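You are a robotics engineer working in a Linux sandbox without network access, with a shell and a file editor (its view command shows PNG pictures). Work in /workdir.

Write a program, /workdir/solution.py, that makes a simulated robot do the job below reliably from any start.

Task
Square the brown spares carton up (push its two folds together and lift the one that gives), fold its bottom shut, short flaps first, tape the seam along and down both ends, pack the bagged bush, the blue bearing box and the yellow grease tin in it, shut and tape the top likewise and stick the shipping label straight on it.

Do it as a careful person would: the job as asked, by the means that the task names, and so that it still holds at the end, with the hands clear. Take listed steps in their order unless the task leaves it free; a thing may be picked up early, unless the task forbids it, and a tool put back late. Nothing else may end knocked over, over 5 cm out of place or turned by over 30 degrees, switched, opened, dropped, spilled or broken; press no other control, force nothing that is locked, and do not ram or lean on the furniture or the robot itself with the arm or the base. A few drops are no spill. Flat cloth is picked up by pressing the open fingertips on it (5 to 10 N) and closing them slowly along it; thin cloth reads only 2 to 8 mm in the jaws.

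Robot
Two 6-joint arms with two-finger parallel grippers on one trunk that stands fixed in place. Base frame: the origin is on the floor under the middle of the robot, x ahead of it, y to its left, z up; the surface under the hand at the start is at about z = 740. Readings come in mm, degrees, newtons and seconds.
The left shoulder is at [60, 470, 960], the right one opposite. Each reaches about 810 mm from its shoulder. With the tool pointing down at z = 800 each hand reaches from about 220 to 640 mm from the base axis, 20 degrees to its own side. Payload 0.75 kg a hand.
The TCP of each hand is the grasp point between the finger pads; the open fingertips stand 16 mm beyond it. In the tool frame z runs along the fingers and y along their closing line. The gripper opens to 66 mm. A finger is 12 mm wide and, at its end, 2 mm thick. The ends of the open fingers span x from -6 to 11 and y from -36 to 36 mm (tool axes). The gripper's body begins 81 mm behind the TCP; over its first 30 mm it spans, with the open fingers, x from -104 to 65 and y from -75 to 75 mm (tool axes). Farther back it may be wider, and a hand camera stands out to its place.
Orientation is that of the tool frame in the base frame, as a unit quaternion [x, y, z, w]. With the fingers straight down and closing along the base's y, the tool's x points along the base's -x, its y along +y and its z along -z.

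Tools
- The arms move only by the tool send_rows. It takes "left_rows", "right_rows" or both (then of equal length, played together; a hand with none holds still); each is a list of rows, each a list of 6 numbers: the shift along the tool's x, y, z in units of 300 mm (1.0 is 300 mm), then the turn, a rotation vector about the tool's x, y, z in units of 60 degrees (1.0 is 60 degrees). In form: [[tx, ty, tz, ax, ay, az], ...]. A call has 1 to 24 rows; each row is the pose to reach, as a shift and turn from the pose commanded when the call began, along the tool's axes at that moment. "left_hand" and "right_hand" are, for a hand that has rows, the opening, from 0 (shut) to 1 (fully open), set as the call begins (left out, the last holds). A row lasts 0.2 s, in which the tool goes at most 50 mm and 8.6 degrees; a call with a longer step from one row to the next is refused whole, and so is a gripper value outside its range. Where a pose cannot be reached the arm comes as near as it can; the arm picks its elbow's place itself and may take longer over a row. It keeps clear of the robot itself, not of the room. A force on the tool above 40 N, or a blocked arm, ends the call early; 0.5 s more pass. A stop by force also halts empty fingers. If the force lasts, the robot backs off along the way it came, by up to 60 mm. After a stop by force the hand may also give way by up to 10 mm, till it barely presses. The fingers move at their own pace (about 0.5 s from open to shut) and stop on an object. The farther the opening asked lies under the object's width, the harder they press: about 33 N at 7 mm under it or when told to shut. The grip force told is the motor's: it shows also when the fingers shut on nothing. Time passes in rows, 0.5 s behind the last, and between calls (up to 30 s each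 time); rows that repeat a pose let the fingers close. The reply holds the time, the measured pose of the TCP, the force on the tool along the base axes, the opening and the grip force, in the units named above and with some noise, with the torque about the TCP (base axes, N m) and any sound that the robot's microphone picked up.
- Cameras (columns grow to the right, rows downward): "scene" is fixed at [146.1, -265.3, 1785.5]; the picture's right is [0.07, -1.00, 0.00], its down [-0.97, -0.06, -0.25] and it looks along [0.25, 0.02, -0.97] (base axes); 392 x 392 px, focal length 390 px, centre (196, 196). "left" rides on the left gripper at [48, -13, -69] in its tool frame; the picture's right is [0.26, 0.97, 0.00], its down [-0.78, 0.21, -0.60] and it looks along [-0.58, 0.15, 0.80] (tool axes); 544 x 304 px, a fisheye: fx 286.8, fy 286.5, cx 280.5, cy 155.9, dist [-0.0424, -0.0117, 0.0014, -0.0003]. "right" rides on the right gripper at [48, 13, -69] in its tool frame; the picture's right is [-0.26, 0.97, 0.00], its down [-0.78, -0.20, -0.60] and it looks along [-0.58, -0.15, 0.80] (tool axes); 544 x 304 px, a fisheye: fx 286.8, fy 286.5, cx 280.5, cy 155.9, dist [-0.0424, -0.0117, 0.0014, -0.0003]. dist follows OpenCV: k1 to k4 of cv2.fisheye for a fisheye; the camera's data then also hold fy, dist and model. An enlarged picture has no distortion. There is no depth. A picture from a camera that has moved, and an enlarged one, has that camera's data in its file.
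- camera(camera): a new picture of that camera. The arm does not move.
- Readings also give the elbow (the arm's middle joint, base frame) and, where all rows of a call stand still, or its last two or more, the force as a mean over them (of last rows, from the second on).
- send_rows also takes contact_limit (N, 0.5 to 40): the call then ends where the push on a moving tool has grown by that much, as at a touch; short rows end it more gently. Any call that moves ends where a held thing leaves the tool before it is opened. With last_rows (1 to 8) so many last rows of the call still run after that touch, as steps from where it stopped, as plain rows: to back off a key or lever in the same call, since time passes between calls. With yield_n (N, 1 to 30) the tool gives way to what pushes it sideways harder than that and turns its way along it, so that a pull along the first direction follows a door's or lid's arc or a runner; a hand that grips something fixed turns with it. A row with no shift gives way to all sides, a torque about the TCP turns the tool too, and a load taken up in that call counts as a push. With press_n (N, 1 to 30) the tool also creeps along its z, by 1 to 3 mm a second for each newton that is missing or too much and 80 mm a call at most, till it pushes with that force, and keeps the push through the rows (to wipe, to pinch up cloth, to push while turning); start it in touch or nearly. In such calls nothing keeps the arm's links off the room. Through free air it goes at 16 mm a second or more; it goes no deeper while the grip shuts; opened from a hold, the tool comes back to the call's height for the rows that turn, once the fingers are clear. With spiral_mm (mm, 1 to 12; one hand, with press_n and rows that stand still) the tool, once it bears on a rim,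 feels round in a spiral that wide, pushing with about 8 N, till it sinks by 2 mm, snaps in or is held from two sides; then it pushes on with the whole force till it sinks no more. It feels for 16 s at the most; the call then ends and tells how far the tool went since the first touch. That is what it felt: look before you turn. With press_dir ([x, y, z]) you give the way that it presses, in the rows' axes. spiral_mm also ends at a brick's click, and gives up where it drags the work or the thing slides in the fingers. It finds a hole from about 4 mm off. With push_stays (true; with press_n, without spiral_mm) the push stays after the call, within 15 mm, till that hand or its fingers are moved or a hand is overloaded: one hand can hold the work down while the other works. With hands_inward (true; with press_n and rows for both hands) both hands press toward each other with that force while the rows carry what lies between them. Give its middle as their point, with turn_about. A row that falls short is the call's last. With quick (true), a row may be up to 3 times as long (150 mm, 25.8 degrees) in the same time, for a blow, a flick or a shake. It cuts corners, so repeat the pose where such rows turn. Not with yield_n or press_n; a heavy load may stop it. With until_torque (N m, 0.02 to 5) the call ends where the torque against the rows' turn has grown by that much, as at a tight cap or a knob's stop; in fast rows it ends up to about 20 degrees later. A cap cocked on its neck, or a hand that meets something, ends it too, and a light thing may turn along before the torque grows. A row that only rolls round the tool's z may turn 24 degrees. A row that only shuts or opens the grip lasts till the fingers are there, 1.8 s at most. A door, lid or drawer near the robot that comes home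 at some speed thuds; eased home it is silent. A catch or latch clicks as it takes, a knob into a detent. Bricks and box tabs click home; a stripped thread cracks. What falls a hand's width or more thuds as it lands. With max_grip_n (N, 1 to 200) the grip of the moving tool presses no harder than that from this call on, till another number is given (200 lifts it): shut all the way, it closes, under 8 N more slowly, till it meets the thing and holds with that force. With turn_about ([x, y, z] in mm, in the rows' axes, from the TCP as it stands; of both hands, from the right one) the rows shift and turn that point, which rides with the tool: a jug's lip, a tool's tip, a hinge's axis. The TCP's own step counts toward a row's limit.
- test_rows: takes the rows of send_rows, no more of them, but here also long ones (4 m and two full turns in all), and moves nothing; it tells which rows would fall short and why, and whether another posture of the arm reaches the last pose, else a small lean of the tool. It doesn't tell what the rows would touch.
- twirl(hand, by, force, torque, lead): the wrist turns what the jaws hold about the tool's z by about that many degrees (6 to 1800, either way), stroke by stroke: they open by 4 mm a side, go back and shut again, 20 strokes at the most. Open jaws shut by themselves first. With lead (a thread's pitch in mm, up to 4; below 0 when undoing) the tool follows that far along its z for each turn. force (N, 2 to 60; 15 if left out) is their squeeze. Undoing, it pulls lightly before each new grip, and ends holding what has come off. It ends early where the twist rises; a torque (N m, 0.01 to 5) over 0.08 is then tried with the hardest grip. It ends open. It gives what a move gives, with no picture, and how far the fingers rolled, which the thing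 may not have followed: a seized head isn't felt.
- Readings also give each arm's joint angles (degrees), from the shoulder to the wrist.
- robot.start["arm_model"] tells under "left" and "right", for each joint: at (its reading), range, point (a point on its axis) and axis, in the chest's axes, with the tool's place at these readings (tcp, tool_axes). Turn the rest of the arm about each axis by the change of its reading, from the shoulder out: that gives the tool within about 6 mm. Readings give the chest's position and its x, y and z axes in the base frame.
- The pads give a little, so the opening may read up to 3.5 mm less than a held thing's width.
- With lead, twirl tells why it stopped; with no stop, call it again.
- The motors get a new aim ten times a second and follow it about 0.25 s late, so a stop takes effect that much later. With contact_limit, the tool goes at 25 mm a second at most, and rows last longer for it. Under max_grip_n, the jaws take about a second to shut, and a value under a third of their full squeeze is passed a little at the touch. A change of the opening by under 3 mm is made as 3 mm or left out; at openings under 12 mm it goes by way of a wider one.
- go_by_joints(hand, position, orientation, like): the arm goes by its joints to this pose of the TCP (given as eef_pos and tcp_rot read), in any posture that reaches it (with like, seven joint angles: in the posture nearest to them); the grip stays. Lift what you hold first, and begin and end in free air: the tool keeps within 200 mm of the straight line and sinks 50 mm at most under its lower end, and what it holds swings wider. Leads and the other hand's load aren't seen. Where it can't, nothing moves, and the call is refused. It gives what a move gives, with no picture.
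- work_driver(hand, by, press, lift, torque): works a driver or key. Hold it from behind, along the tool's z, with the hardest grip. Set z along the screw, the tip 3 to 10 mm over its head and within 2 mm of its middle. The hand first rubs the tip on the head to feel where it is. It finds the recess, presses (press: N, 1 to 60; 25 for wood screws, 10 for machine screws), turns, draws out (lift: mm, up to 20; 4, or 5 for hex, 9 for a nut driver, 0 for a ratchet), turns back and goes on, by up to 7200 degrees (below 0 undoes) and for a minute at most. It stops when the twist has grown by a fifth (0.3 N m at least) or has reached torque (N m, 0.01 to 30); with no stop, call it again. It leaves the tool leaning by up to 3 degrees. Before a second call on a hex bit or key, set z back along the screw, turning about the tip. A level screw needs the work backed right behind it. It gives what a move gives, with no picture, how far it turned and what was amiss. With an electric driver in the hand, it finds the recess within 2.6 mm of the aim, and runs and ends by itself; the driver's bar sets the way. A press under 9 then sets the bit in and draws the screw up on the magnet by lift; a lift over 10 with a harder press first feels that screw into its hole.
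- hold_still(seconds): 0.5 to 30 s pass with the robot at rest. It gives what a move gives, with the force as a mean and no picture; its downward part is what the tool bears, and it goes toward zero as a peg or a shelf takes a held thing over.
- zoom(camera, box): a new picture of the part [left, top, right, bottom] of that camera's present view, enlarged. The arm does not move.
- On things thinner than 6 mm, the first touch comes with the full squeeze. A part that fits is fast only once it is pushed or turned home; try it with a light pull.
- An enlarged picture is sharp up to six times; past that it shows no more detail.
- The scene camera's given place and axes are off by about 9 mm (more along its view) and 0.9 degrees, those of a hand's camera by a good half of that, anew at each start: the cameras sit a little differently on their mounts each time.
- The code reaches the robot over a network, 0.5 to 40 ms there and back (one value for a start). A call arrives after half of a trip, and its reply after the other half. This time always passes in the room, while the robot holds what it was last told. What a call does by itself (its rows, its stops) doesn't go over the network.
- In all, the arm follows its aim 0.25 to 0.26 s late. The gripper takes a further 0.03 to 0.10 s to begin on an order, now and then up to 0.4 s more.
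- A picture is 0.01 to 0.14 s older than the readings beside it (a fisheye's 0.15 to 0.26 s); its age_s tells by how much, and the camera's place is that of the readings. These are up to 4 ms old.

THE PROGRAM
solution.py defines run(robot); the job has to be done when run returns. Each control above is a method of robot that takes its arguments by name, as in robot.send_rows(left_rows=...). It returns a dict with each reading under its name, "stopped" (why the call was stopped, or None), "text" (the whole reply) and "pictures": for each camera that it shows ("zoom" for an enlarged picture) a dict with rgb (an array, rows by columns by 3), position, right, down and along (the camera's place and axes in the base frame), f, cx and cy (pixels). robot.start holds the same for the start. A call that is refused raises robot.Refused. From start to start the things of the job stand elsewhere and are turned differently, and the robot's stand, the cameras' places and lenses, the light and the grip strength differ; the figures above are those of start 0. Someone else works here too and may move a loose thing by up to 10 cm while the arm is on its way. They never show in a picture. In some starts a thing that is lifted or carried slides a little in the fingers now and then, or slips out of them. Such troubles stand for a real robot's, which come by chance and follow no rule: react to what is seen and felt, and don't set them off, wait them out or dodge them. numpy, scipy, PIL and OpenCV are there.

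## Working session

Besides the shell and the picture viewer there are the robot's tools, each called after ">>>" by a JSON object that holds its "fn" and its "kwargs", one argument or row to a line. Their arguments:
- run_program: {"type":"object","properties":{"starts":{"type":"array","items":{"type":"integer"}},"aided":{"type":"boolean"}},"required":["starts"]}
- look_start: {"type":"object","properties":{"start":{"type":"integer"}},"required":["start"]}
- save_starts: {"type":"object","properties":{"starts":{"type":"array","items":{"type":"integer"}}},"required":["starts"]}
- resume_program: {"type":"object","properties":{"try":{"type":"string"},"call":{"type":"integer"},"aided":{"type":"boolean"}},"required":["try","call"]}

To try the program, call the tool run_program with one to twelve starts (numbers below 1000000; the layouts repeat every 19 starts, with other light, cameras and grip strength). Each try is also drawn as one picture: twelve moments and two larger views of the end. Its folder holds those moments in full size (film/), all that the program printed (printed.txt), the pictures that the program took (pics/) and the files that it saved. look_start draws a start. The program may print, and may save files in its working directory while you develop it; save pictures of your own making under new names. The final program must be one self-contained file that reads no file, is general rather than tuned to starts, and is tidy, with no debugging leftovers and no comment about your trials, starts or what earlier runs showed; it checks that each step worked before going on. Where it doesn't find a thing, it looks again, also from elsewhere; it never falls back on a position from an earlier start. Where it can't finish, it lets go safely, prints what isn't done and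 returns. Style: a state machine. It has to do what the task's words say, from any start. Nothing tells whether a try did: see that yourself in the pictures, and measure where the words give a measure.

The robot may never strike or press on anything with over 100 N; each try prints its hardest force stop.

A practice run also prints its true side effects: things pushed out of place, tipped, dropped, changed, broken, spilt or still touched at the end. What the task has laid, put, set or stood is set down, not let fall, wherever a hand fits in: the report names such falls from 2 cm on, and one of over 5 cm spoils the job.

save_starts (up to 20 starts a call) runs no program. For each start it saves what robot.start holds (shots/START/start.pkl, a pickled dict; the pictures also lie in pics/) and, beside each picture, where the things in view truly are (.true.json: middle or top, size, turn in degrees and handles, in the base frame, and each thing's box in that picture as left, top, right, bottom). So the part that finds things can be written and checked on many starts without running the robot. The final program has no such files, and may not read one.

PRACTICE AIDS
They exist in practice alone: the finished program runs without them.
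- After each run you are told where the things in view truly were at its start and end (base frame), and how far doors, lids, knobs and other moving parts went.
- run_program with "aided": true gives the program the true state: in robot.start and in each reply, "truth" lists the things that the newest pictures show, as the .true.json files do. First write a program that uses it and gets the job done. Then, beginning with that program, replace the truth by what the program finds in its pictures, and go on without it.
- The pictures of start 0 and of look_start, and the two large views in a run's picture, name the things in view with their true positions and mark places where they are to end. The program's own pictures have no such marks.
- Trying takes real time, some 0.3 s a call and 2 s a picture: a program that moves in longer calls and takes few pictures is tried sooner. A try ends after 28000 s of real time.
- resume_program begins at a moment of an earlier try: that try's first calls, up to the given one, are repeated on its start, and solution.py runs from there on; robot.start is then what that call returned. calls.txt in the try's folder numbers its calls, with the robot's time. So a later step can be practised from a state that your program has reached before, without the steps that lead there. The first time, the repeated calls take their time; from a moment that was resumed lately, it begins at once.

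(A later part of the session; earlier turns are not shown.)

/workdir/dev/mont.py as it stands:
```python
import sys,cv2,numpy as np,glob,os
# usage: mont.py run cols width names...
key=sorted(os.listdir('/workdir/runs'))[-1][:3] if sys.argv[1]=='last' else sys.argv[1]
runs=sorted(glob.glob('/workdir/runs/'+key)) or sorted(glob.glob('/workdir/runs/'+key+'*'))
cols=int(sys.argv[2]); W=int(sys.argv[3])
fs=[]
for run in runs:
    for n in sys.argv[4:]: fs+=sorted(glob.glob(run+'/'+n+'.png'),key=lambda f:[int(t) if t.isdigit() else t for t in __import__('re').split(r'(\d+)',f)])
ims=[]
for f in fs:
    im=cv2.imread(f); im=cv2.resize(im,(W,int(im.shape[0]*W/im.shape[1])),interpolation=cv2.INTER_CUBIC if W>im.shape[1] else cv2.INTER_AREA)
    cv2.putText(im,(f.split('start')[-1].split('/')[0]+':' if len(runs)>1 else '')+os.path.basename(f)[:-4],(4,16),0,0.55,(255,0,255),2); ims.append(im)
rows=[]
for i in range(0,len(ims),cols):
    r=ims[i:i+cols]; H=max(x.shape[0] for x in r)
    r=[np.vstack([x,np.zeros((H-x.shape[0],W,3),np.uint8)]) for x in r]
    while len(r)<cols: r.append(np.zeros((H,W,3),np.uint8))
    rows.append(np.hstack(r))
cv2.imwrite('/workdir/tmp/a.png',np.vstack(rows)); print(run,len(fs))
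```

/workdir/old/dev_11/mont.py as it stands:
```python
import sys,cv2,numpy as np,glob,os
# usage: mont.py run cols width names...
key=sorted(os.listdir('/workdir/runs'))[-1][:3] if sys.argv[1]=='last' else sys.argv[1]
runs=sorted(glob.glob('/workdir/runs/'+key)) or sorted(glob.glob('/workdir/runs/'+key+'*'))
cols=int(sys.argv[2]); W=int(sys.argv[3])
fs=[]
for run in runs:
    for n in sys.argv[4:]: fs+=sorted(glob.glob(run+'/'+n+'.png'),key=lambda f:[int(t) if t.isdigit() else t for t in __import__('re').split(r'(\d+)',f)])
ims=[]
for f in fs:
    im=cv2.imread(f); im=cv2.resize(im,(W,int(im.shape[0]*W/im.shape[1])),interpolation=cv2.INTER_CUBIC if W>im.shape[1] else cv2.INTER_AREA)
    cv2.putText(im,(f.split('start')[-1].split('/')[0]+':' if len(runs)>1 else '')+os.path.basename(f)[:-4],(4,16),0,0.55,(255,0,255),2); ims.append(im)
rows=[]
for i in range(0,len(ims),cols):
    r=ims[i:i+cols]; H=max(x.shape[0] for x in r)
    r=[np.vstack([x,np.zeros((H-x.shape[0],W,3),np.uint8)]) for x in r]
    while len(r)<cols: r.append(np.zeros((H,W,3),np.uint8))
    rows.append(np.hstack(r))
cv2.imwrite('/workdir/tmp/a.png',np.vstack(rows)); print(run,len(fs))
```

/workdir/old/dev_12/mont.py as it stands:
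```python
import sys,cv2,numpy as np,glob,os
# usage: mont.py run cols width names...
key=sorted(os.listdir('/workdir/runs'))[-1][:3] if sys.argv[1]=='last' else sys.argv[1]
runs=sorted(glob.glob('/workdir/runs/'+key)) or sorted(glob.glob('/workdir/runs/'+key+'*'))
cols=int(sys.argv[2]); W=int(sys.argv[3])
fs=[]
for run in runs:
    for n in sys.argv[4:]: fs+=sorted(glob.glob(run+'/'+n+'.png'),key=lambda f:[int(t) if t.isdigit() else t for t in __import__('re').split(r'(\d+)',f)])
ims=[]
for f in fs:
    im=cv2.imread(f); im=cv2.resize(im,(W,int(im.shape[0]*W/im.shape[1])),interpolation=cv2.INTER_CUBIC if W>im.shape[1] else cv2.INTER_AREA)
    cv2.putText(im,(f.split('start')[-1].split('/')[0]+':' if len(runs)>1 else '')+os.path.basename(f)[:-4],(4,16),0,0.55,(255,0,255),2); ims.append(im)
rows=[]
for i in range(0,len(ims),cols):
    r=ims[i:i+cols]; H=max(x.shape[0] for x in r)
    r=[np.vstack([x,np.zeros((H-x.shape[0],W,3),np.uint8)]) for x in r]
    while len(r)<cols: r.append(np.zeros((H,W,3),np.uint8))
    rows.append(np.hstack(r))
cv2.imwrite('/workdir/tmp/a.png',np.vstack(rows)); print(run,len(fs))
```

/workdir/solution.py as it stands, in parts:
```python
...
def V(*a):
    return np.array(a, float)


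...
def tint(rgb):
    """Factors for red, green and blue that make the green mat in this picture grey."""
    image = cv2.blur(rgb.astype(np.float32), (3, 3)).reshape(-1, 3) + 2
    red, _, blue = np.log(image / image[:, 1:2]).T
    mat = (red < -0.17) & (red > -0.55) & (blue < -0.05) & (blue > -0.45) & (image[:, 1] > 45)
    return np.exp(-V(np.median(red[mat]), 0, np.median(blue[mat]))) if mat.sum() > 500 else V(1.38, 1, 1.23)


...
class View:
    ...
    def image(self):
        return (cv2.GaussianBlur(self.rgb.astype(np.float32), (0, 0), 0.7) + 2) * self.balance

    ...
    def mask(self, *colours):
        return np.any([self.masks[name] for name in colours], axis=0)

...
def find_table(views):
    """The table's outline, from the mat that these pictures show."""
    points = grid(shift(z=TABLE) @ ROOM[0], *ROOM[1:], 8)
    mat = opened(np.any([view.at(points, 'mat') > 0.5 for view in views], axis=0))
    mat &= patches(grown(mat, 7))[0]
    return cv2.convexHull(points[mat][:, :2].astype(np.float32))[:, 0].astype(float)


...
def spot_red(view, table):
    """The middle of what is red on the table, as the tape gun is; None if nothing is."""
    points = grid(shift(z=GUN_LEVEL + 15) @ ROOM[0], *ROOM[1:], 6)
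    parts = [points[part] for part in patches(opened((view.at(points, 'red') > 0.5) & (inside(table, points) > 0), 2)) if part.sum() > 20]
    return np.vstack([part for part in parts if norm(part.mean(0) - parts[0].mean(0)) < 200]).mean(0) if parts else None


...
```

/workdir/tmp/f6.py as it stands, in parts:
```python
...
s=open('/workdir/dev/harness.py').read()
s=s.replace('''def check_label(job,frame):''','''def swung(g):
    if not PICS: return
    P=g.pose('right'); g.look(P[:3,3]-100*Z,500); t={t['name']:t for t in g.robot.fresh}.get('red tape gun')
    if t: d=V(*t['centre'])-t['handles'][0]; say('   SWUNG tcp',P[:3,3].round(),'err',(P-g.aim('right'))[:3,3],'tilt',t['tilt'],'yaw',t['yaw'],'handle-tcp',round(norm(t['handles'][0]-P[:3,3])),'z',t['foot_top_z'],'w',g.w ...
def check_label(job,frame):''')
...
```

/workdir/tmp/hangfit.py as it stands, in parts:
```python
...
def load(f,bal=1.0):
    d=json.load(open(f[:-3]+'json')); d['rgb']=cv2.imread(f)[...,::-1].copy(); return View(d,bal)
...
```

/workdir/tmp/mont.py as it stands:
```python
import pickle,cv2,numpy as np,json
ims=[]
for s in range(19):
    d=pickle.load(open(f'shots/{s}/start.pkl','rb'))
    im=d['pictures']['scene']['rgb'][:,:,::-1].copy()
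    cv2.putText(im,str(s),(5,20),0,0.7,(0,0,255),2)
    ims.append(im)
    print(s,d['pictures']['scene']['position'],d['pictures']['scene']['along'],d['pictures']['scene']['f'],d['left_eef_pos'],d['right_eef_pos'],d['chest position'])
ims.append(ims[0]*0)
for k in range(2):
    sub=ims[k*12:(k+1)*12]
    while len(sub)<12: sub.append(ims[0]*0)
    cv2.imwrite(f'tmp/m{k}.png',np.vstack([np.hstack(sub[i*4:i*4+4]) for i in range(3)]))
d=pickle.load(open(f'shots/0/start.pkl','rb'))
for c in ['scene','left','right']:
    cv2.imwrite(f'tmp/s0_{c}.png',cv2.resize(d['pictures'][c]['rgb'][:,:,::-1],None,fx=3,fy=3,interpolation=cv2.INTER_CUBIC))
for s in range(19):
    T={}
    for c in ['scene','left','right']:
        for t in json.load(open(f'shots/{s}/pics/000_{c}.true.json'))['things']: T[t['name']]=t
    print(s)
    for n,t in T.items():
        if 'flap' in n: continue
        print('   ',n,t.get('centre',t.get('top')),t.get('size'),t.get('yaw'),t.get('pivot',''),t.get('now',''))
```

View /workdir/runs/110_start244/film.png

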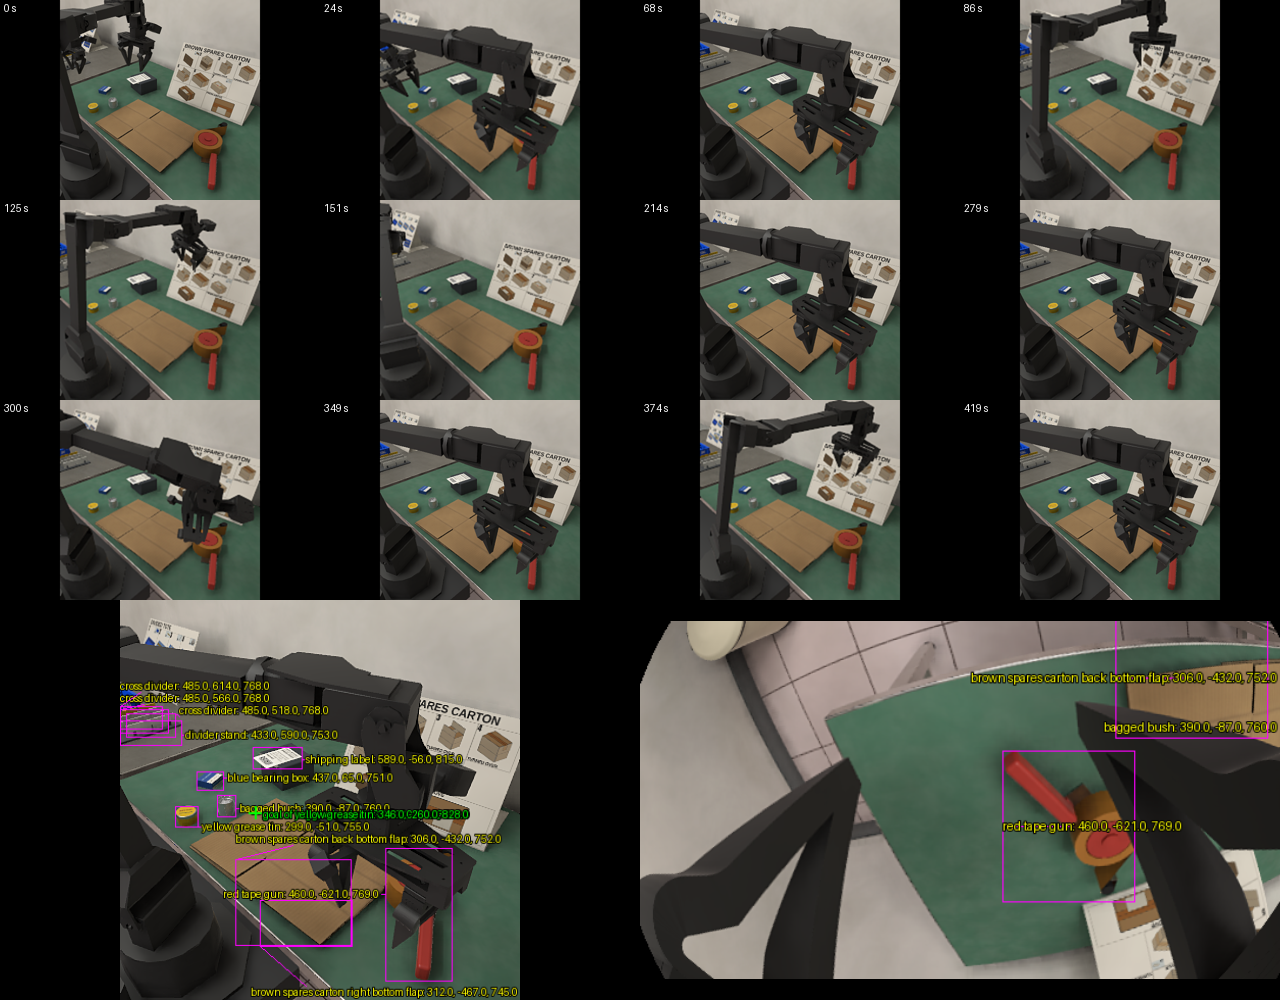

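View /workdir/runs/110_start232/film.png

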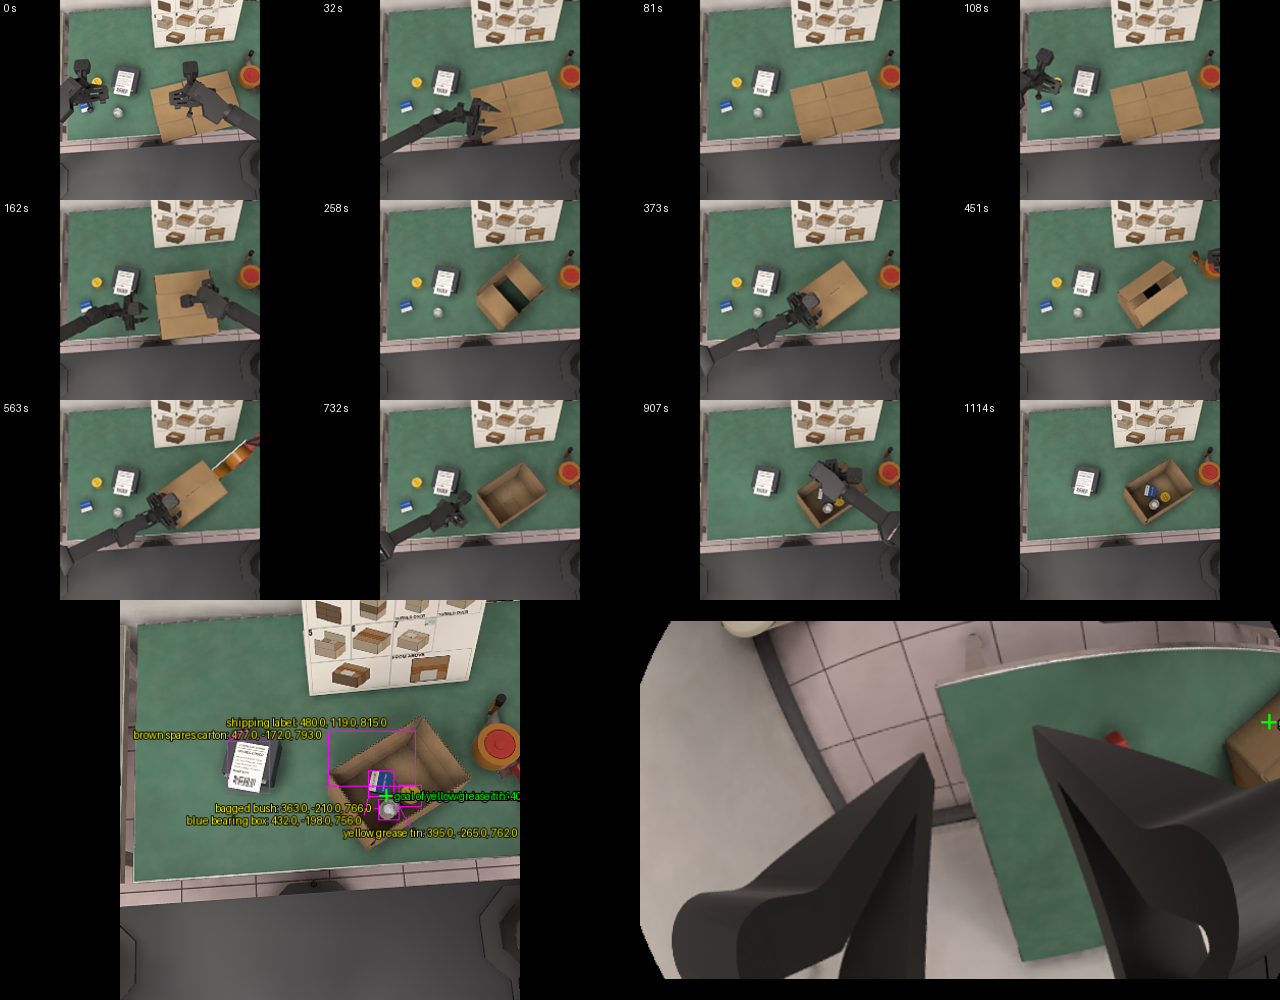

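```bash
cd /workdir; grep -n "    def fold_shorts" -A30 solution.py; grep -n "^def crease_short_flap" -B42 -A26 solution.py; grep -n "^def choose" -A14 solution.py; grep -n "^def best_of" -A34 solution.py; tail -n 62 runs/110_start232/calls.txt | tr '\n' ';';  ls runs/110_start232/pics/*.png | sed 's/.*\///' | sort -n | tail -n 12 | tr '\n' ' '
```

```text
2410:    def fold_shorts(self):
2411-        if self.astray():
2412-            return self.fold_shorts
2413-        fold_short_flaps(self.rig, self.stance, self.top, self.blocks())
2414-        self.folds = V(42, 0, 42, 0)
2415-        return self.crease_shorts
2416-
2417-    def crease_shorts(self):
2418-        for flap, side in ((0, 1), (2, -1)):
2419-            if self.folds[flap] < 90:
2420-                if self.astray():
2421-                    return self.crease_shorts
2422-                crease_short_flap(self.rig, self.stance, self.top, side, self.blocks())
2423-                self.folds[flap] = 95
2424-        return self.ready_gun
2425-
2426-    def ready_gun(self):
2427-        """Before the left hand is tied up, see that carton and gun lie so that the right hand can tape."""
2428-        if self.astray():
2429-            return self.ready_gun
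2430-        self.locate_gun()
2431-        if self.plan_taping(self.gun, self.stance):
2432-            return self.fold_longs
2433-        return self.ready_gun if self.astray(strict=True) else self.set_gun_handy(self.stance, work_room(self.stance), self.ready_gun)
2434-
2435-    def fold_longs(self):
2436-        self.locate_carton()
2437-        fold_long_flaps(self.rig, self.stance, self.top, self.blocks())
2438-        self.folds[:] = 90
2439-        return self.take_gun
2440-
1485-    rig.move({hand: shift(z=-2) @ ways[hand][-3] for hand in HANDS}, step=6)
1486-    rig.stay(HANDS, 2, push=squeeze(end, 0))
1487-    rig.move({hand: ways[hand][-2:] for hand in HANDS}, step=20)
1488-
1489-
1490-# ---------------------------------------------------------------- the flaps
1491-# top is the height of the carton's upper face once its flaps are shut.
1492-
1493-def short_flap(side, top, fold, radius):
1494-    """A point on a short flap's outer face, and the way into that face."""
1495-    normal = V(0, side * cos(fold), sin(fold))
1496-    return V(0, side * (LENGTH / 2 - radius * sin(fold)), top - 2 * CARD + radius * cos(fold)) + CARD * normal, -normal
1497-
1498-
1499-def upright_flaps(stance, top):
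1500-    return [block(stance @ shift(side * (WIDTH + CARD) / 2, 0, top - CARD + FLAP / 2), CARD, LENGTH - 6, FLAP) for side in (1, -1)]
1501-
1502-
1503-def fold_short_flaps(rig, stance, top, blocks):
1504-    """Lay both short flaps over at once, so that their pushes cancel."""
1505-    ways = {}
1506-    rig.grip(dict.fromkeys(HANDS, 30), 2)
1507-    for hand, side in SIDE.items():
1508-        def make(lean, flip):
1509-            points = [short_flap(side, top, fold, 70 - fold / 20)[0] + V(0, side * 5 * cos(fold), 5 * sin(lean) * sin(fold))
1510-                      for fold in (-15, 10, 30, 50, 70, 90)]
1511-            way = [stance @ tips_at(point, V(0, -side * sin(lean), -cos(lean)), flip * side * X) for point in points]
1512-            return [shift(z=50) @ way[0]] + way + way[-2:1:-1] + [shift(*stance[:3, 1] * side * 30 + Z * 70) @ way[2]]
1513-
1514-        option, q = choose(rig.arm[hand], make, [(30, 1), (40, 1), (50, 1), (15, -1), (25, -1), (35, -1)], blocks, 30)
1515-        ways[hand] = make(*option)
1516-        travel(rig, hand, q, blocks + [carton_block(stance, top + FLAP)])
1517-
1518-    def push(fold, force):
1519-        return {hand: force * stance[:3, :3] @ short_flap(side, top, fold, 0)[1] for hand, side in SIDE.items()}
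1520-
1521-    rig.move({hand: ways[hand][1] for hand in HANDS})
1522-    rig.move({hand: ways[hand][2] for hand in HANDS}, step=12, push=push(10, 3))
1523-    rig.move({hand: ways[hand][3:7] for hand in HANDS}, step=13, push=push(90, 4.5))
1524-    rig.move({hand: ways[hand][7:] for hand in HANDS}, step=30, push=push(0, 0))
1525-
1526-
1527:def crease_short_flap(rig, stance, top, side, blocks):
1528-    """Pinch a short flap against its wall with the right hand, so that it springs back only to level."""
1529-    def pose(inner, opening, flip):
1530-        return stance @ tips_at(V(0, inner[1] + side * (opening / 2 + 1), inner[2]), -Z, flip * Y)
1531-
1532-    def make(flip):
1533-        points = [short_flap(side, top, fold, 54)[0] for fold in (35, 50, 70, 90)]
1534-        way = [pose(point, 66, flip) for point in [points[0] + 35 * Z] + points[1:]]
1535-        way += [pose(V(0, side * (END + room - opening - 1), top - 2 * CARD - depth), opening, flip)
1536-                for opening, room, depth in ((66, 4, 15), (48, 3, 26), (30, 1, 28), (11, 0, 28))]
1537-        return way + [way[-2], shift(z=140) @ way[-2]]
1538-
1539-    option, q = choose(rig.arm['right'], make, [(1,), (-1,)], blocks)
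1540-    way = make(*option)
1541-    travel(rig, 'right', q, blocks + [carton_block(stance, top + 33)] + upright_flaps(stance, top))
1542-    rig.grip({'right': 66}, 2)
1543-    rig.move({'right': way[1:5]}, step=10, push={'right': -5 * Z})
1544-    for T, opening, force in zip(way[5:8], (48, 30, 0), (5, 2, 0)):
1545-        with suppress(Trouble):  # a flap that gives in the jaws counts as a lost load
1546-            rig.move({'right': T}, step=6, grip={'right': opening}, push={'right': -force * Z})
1547-    if rig.width('right') > 12:
1548-        rig.grip({'right': 0})
1549-    pinched = rig.width('right')
1550-    rig.move({'right': way[8:]}, step=20, grip={'right': 40})
1551-    expect(4.5 < pinched < (45 if top == LOW else 13), 'the short flap was not pinched to its wall')  # the contents may stop it early
1552-
1553-
694:def choose(arm, make, *terms):
695-    _, option, q = best_of(arm, make, *terms)
696-    if q is None:
697-        raise NoWay(f'the {arm.hand} arm finds no clear way to do it')
698-    return option, q
699-
700-
701:def choose_easy(arm, make, options, *terms):
702-    """As choose, among the ways on which the elbow stays well bent while the hand comes down."""
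703-    def reach(way):
704-        return max(norm(apply(T, -WRIST * Z) - SHOULDER[arm.hand] - arm.base) for T in way[:3])
705-
706-    return choose(arm, make, [option for option in options if reach(make(*option)) < EASY_REACH], *terms)
707-
708-
709:def choose_both(rig, make, options, blocks):
710-    """The options of the least awkward ways make(hand, option) on which the shut hands keep apart; the joints at their starts."""
711-    rated = [[(*rate(rig.arm[hand], make(hand, option), blocks, 0), option) for option in options[hand]] for hand in HANDS]
712-    best = np.inf, None
713-    for left, right in itertools.product(*rated):
714-        ways = make('left', left[2]), make('right', right[2])
715-        room = min(apart(hand_hull(A, 0), hand_hull(B, 0)) for A, B in itertools.zip_longest(*ways, fillvalue=ways[1][-1]))
716-        cost = left[0] + right[0] + 3 * max(0, 20 - room)
717-        if room > 3 and cost < best[0]:
718-            best = cost, (left, right)
719-    expect(best[1], 'the arms find no clear way to do it')
720-    return ({hand: entry[i] for hand, entry in zip(HANDS, best[1])} for i in (2, 1))
721-
722-
723-def parked(arm):
687:def best_of(arm, make, options, blocks, opening=66, dislike=lambda *option: 0):
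688-    """Of the ways make(*option), the least awkward: its cost, its option and the joints at its start."""
689-    rated = [(rate(arm, make(*option), blocks, opening), option) for option in options]
690-    return min(((cost + dislike(*option), option, q) for (cost, q), option in rated), key=lambda entry: entry[0],
691-               default=(np.inf, None, None))
692-
693-
694-def choose(arm, make, *terms):
695-    _, option, q = best_of(arm, make, *terms)
696-    if q is None:
697-        raise NoWay(f'the {arm.hand} arm finds no clear way to do it')
698-    return option, q
699-
700-
701-def choose_easy(arm, make, options, *terms):
702-    """As choose, among the ways on which the elbow stays well bent while the hand comes down."""
703-    def reach(way):
704-        return max(norm(apply(T, -WRIST * Z) - SHOULDER[arm.hand] - arm.base) for T in way[:3])
705-
706-    return choose(arm, make, [option for option in options if reach(make(*option)) < EASY_REACH], *terms)
707-
708-
709-def choose_both(rig, make, options, blocks):
710-    """The options of the least awkward ways make(hand, option) on which the shut hands keep apart; the joints at their starts."""
711-    rated = [[(*rate(rig.arm[hand], make(hand, option), blocks, 0), option) for option in options[hand]] for hand in HANDS]
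712-    best = np.inf, None
713-    for left, right in itertools.product(*rated):
714-        ways = make('left', left[2]), make('right', right[2])
715-        room = min(apart(hand_hull(A, 0), hand_hull(B, 0)) for A, B in itertools.zip_longest(*ways, fillvalue=ways[1][-1]))
716-        cost = left[0] + right[0] + 3 * max(0, 20 - room)
717-        if room > 3 and cost < best[0]:
718-            best = cost, (left, right)
719-    expect(best[1], 'the arms find no clear way to do it')
720-    return ({hand: entry[i] for hand, entry in zip(HANDS, best[1])} for i in (2, 1))
721-
639 1008.8 s send_rows;640 1009.9 s send_rows;641 1011.4 s send_rows;642 1013.2 s send_rows;643 1015.7 s go_by_joints;644 1017.2 s send_rows;645 1018.9 s send_rows;646 1023.7 s send_rows;647 1023.7 s zoom;648 1026.5 s send_rows;649 1028.4 s go_by_joints;650 1030.3 s go_by_joints;651 1032.2 s go_by_joints;652 1033.3 s send_rows;653 1034.6 s send_rows;654 1035.9 s send_rows;655 1037.4 s send_rows;656 1038.8 s send_rows;657 1039.7 s send_rows;658 1041.4 s send_rows;659 1043.3 s go_by_joints;660 1045.2 s go_by_joints;661 1047.2 s go_by_joints;662 1047.2 s zoom;663 1048.5 s send_rows;664 1050.5 s go_by_joints;665 1053.0 s go_by_joints;666 1053.9 s send_rows;667 1055.1 s send_rows;668 1056.6 s send_rows;669 1058.3 s send_rows;670 1060.8 s go_by_joints;671 1062.3 s send_rows;672 1064.2 s send_rows;673 1068.9 s send_rows;674 1068.9 s zoom;675 1070.7 s send_rows;676 1072.6 s go_by_joints;677 1074.4 s go_by_joints;678 1076.3 s go_by_joints;679 1077.2 s send_rows;680 1078.5 s send_rows;681 1079.9 s send_rows;682 1081.4 s send_rows;683 1082.7 s send_rows;684 1083.6 s send_rows;685 1085.3 s send_rows;686 1087.2 s go_by_joints;687 1089.1 s go_by_joints;688 1091.1 s go_by_joints;689 1091.1 s zoom;690 1093.5 s send_rows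;691 1095.5 s go_by_joints;692 1098.0 s go_by_joints;693 1099.0 s send_rows;694 1100.1 s send_rows;695 1101.6 s send_rows;696 1103.3 s send_rows;697 1105.8 s go_by_joints;698 1107.4 s send_rows;699 1109.1 s send_rows;700 1113.8 s send_rows;614_right.png 632_right.png 634_zoom.png 635_zoom.png 647_zoom.png 662_zoom.png 674_zoom.png 689_zoom.png 702_zoom.png 717_zoom.png 730_zoom.png 745_zoom.png 
```

```bash
cd /workdir; grep -n "^def find_table" -A32 solution.py; grep -n "^ROOM" solution.py; grep -n "^def inside" -A8 solution.py; grep -n "    def astray" -A34 solution.py; grep -n "^def rate" -A34 solution.py; cat > tmp/d244.py <<'E'
import sys
sys.argv=sys.argv[:1]
exec(open('tmp/hangfit.py').read().split("if __name__")[0])
r='runs/110_start244/pics/'
bal={c:tint(cv2.imread(r+'000_%s.png'%c)[...,::-1].copy()) for c in('scene','left','right')}; print(bal)
views=[load(r+f,bal[f[4:-4]]) for f in('070_scene.png','071_left.png','072_right.png')]
t=find_table(views); print(t.round())
ims=[]
for f in ('070_scene.png','072_right.png','087_right.png','093_right.png'):
    v=load(r+f,bal[f[4:-4]]); print(f,v.mask('red').sum(),spot_red(v,t),spot_red(v,V([0,-1000],[900,-1000],[900,500],[0,500])))
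    im=v.rgb[...,::-1].copy(); im[v.mask('red')]=(255,0,255); im2=v.rgb[...,::-1].copy(); im2[v.mask('mat')]=(0,255,0)
    ims.append(np.vstack([cv2.resize(i,(450,300)) for i in (im,im2)]))
    c=np.log(v.image[...,0]/v.image[...,1]); print(np.percentile(c,[99,99.7]))
cv2.imwrite('tmp/d244.png',np.hstack(ims))
E
python3 tmp/d244.py; python3 dev/mont.py 110_start232/pics 4 450 635_zoom 647_zoom 662_zoom 674_zoom 689_zoom 702_zoom 717_zoom 745_zoom
```

```text
936:def find_table(views):
937-    """The table's outline, from the mat that these pictures show."""
938-    points = grid(shift(z=TABLE) @ ROOM[0], *ROOM[1:], 8)
939-    mat = opened(np.any([view.at(points, 'mat') > 0.5 for view in views], axis=0))
940-    mat &= patches(grown(mat, 7))[0]
941-    return cv2.convexHull(points[mat][:, :2].astype(np.float32))[:, 0].astype(float)
942-
943-
944-def inside(outline, points):
945-    """How far each point lies inside a convex outline."""
946-    along = np.roll(outline, -1, 0) - outline
947-    inward = np.c_[-along[:, 1], along[:, 0]] / norm(along, axis=1, keepdims=True)
948-    return (np.asarray(points)[..., :2] @ inward.T - (outline * inward).sum(1)).min(-1)
949-
950-
951-def find_leaflet(view, label):
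952-    """The foot of the white leaflet behind the carton, as points from right to left."""
953-    points = grid(level(700, -300), 440, 800, 5)
954-    white = opened(view.at(points, 'white', 'pale') > 0.5, 5) & (norm(view.project(points) - view.project(label[:3, 3]), axis=2) > 36)
955-    large = np.any([part for part in patches(white) if part.sum() > 500] + [white & False], axis=0)
956-    strips = {y: points[large & (np.abs(points[..., 1] - y) <= 10)] for y in range(-690, 100, 20)}
957-    return [V(strip[:, 0].min(), y) for y, strip in strips.items() if len(strip)]
958-
959-
960-def leaflet_blocks(foot):
961-    """The leaflet that leans back from this foot line, as an obstacle."""
962-    if len(foot) < 2:
963-        return []
964-    foot = np.array(foot)
965-    front = foot[foot[:, 0] < foot[:, 0].min() + 45]
966-    yaw = np.clip(-bearing([1, np.polyfit(front[1:-1, 1], front[1:-1, 0], 1)[0]]), -15, 15) if len(front) > 9 else 0
967-    frame = level(front[:, 0].mean(), front[:, 1].mean(), TABLE, yaw)
968-    return [block(frame @ turn(y=20) @ shift(40, 0, 140), 100, 30 + max(np.ptp(front[:, 1]), 860 - np.ptp(front[:, 1])), 300)]
925:ROOM = shift(450, -250, 0), 760, 1400  # where the table may be: middle, length, width
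944:def inside(outline, points):
945-    """How far each point lies inside a convex outline."""
946-    along = np.roll(outline, -1, 0) - outline
947-    inward = np.c_[-along[:, 1], along[:, 0]] / norm(along, axis=1, keepdims=True)
948-    return (np.asarray(points)[..., :2] @ inward.T - (outline * inward).sum(1)).min(-1)
949-
950-
951-def find_leaflet(view, label):
952-    """The foot of the white leaflet behind the carton, as points from right to left."""
2297:    def astray(self, strict=False):
2298-        """Look at the carton, and set it back if it has wandered or tipped; tells whether it had. After a trouble, less will do."""
2299-        self.locate_carton()
2300-        off, (far, askew), self.troubled = local(self.work, self.stance), (12, 4) if strict or self.troubled else (45, 15), False
2301-        room, due = (gap(footprint(stance), [TRUNK]) for stance in (self.stance, self.work))
2302-        if not self.tipped and norm(off[:2]) < far and abs(off[5] - 2) < askew and room > min(10, due - 12):
2303-            return False
2304-        self.set_upright()
2305-        return True
2306-
2307-    def plan_taping(self, gun, stance, spare=6):
2308-        return lies_flat(gun) and plan_gun(self.rig.arm['right'], gun, stance, self.top, self.table, self.blocks('gun', *ITEMS), spare)
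2309-
2310-    def move_gun(self, goal):
2311-        """Bring the gun to the goal, or a step nearer to lying flat there."""
2312-        blocks, self.gun_goal = self.blocks('gun') + self.carton(), goal
2313-        try:
2314-            if abs(self.gun[2, 2]) < 0.5:
2315-                tip_gun(self.rig, self.gun, self.table, blocks)
2316-            else:
2317-                (shift_gun if lies_flat(self.gun) else swing_gun)(self.rig, self.gun, goal, blocks)
2318-                self.gun = goal
2319-        except NoWay:
2320-            drag_gun(self.rig, self.gun, self.table, blocks)
2321-
2322-    def lay_gun_back(self):
2323-        rig, (place, way, _) = self.rig, self.stroke
2324-        nearest = int(np.argmin([norm(local(rig.aim('right'), T)) for T in way]))
2325-        rig.move({'right': way[nearest::-1]}, step=25, swing=5.5, push={'right': gun_push(place, GRIP)})
2326-        release_gun(rig, place)
2327-        self.gun, self.gun_goal, self.stroke = place, None, None
2328-
2329-    def set_gun_handy(self, stance, sweep, then):
2330-        places = handy_gun_places(self.gun, self.table, self.blocks('gun') + self.carton(), sweep)
2331-        goal = next((T for T in places[:6] if self.plan_taping(T, stance)), None)
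672:def rate(arm, way, blocks, opening=66, start=None):
673-    """How awkward the way is in the arm's best posture for it, and the joints at its start."""
674-    best = np.inf, None
675-    for path in (follow(arm, way, q) for q in (arm.postures(way[0]) if start is None else [start])):
676-        if path is not None:
677-            balls = np.array([hull(arm, q, opening) for q in path])
678-            room = min(gap(balls.reshape(-1, 4), [TRUNK, *blocks]), gap(balls[:, len(arm.load):-4].reshape(-1, 4), [TABLE_TOP]))
679-            jolt = np.abs(np.diff(path, axis=0)).max(initial=0)
680-            cost = (2 * jolt + 2 * max(0, 25 - np.abs(path[:, 4]).min()) + max(0, 20 - min(map(margin, path)))
681-                    + 2 * max(0, 32 - path[:, 2].min()) + 0.05 * np.abs(path[:, 3:]).mean(0).sum() + 4 * max(0, 20 - room))
682-            if room > 0 and jolt < 60 and cost < best[0]:
683-                best = cost, path[0]
684-    return best
685-
686-
687-def best_of(arm, make, options, blocks, opening=66, dislike=lambda *option: 0):
688-    """Of the ways make(*option), the least awkward: its cost, its option and the joints at its start."""
689-    rated = [(rate(arm, make(*option), blocks, opening), option) for option in options]
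690-    return min(((cost + dislike(*option), option, q) for (cost, q), option in rated), key=lambda entry: entry[0],
691-               default=(np.inf, None, None))
692-
693-
694-def choose(arm, make, *terms):
695-    _, option, q = best_of(arm, make, *terms)
696-    if q is None:
697-        raise NoWay(f'the {arm.hand} arm finds no clear way to do it')
698-    return option, q
699-
700-
701-def choose_easy(arm, make, options, *terms):
702-    """As choose, among the ways on which the elbow stays well bent while the hand comes down."""
703-    def reach(way):
704-        return max(norm(apply(T, -WRIST * Z) - SHOULDER[arm.hand] - arm.base) for T in way[:3])
705-
706-    return choose(arm, make, [option for option in options if reach(make(*option)) < EASY_REACH], *terms)
{'scene': array([1.34111311, 1.        , 1.26881708]), 'left': array([1.36320758, 1.        , 1.22309195]), 'right': array([1.38117654, 1.        , 1.23562409])}
[[ 830.  274.]
 [ 414.  282.]
 [ 286.  282.]
 [ 230.  226.]
 [ 222.  210.]
 [ 214.  178.]
 [ 214. -142.]
 [ 510. -222.]
 [ 662. -238.]
 [ 678. -238.]
 [ 830. -174.]]
070_scene.png 754 None [ 364.66666667 -689.23809524  784.        ]
[0.6974911  1.28635115]
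072_right.png 2200 None [ 422.71641791 -654.59701493  784.        ]
[1.28078938 1.40165469]
087_right.png 1 None None
[0.5265949  0.56611031]
093_right.png 3997 None [ 424.33333333 -634.42424242  784.        ]
[1.37225407 1.41424606]
/workdir/runs/110_start232/pics 8
```

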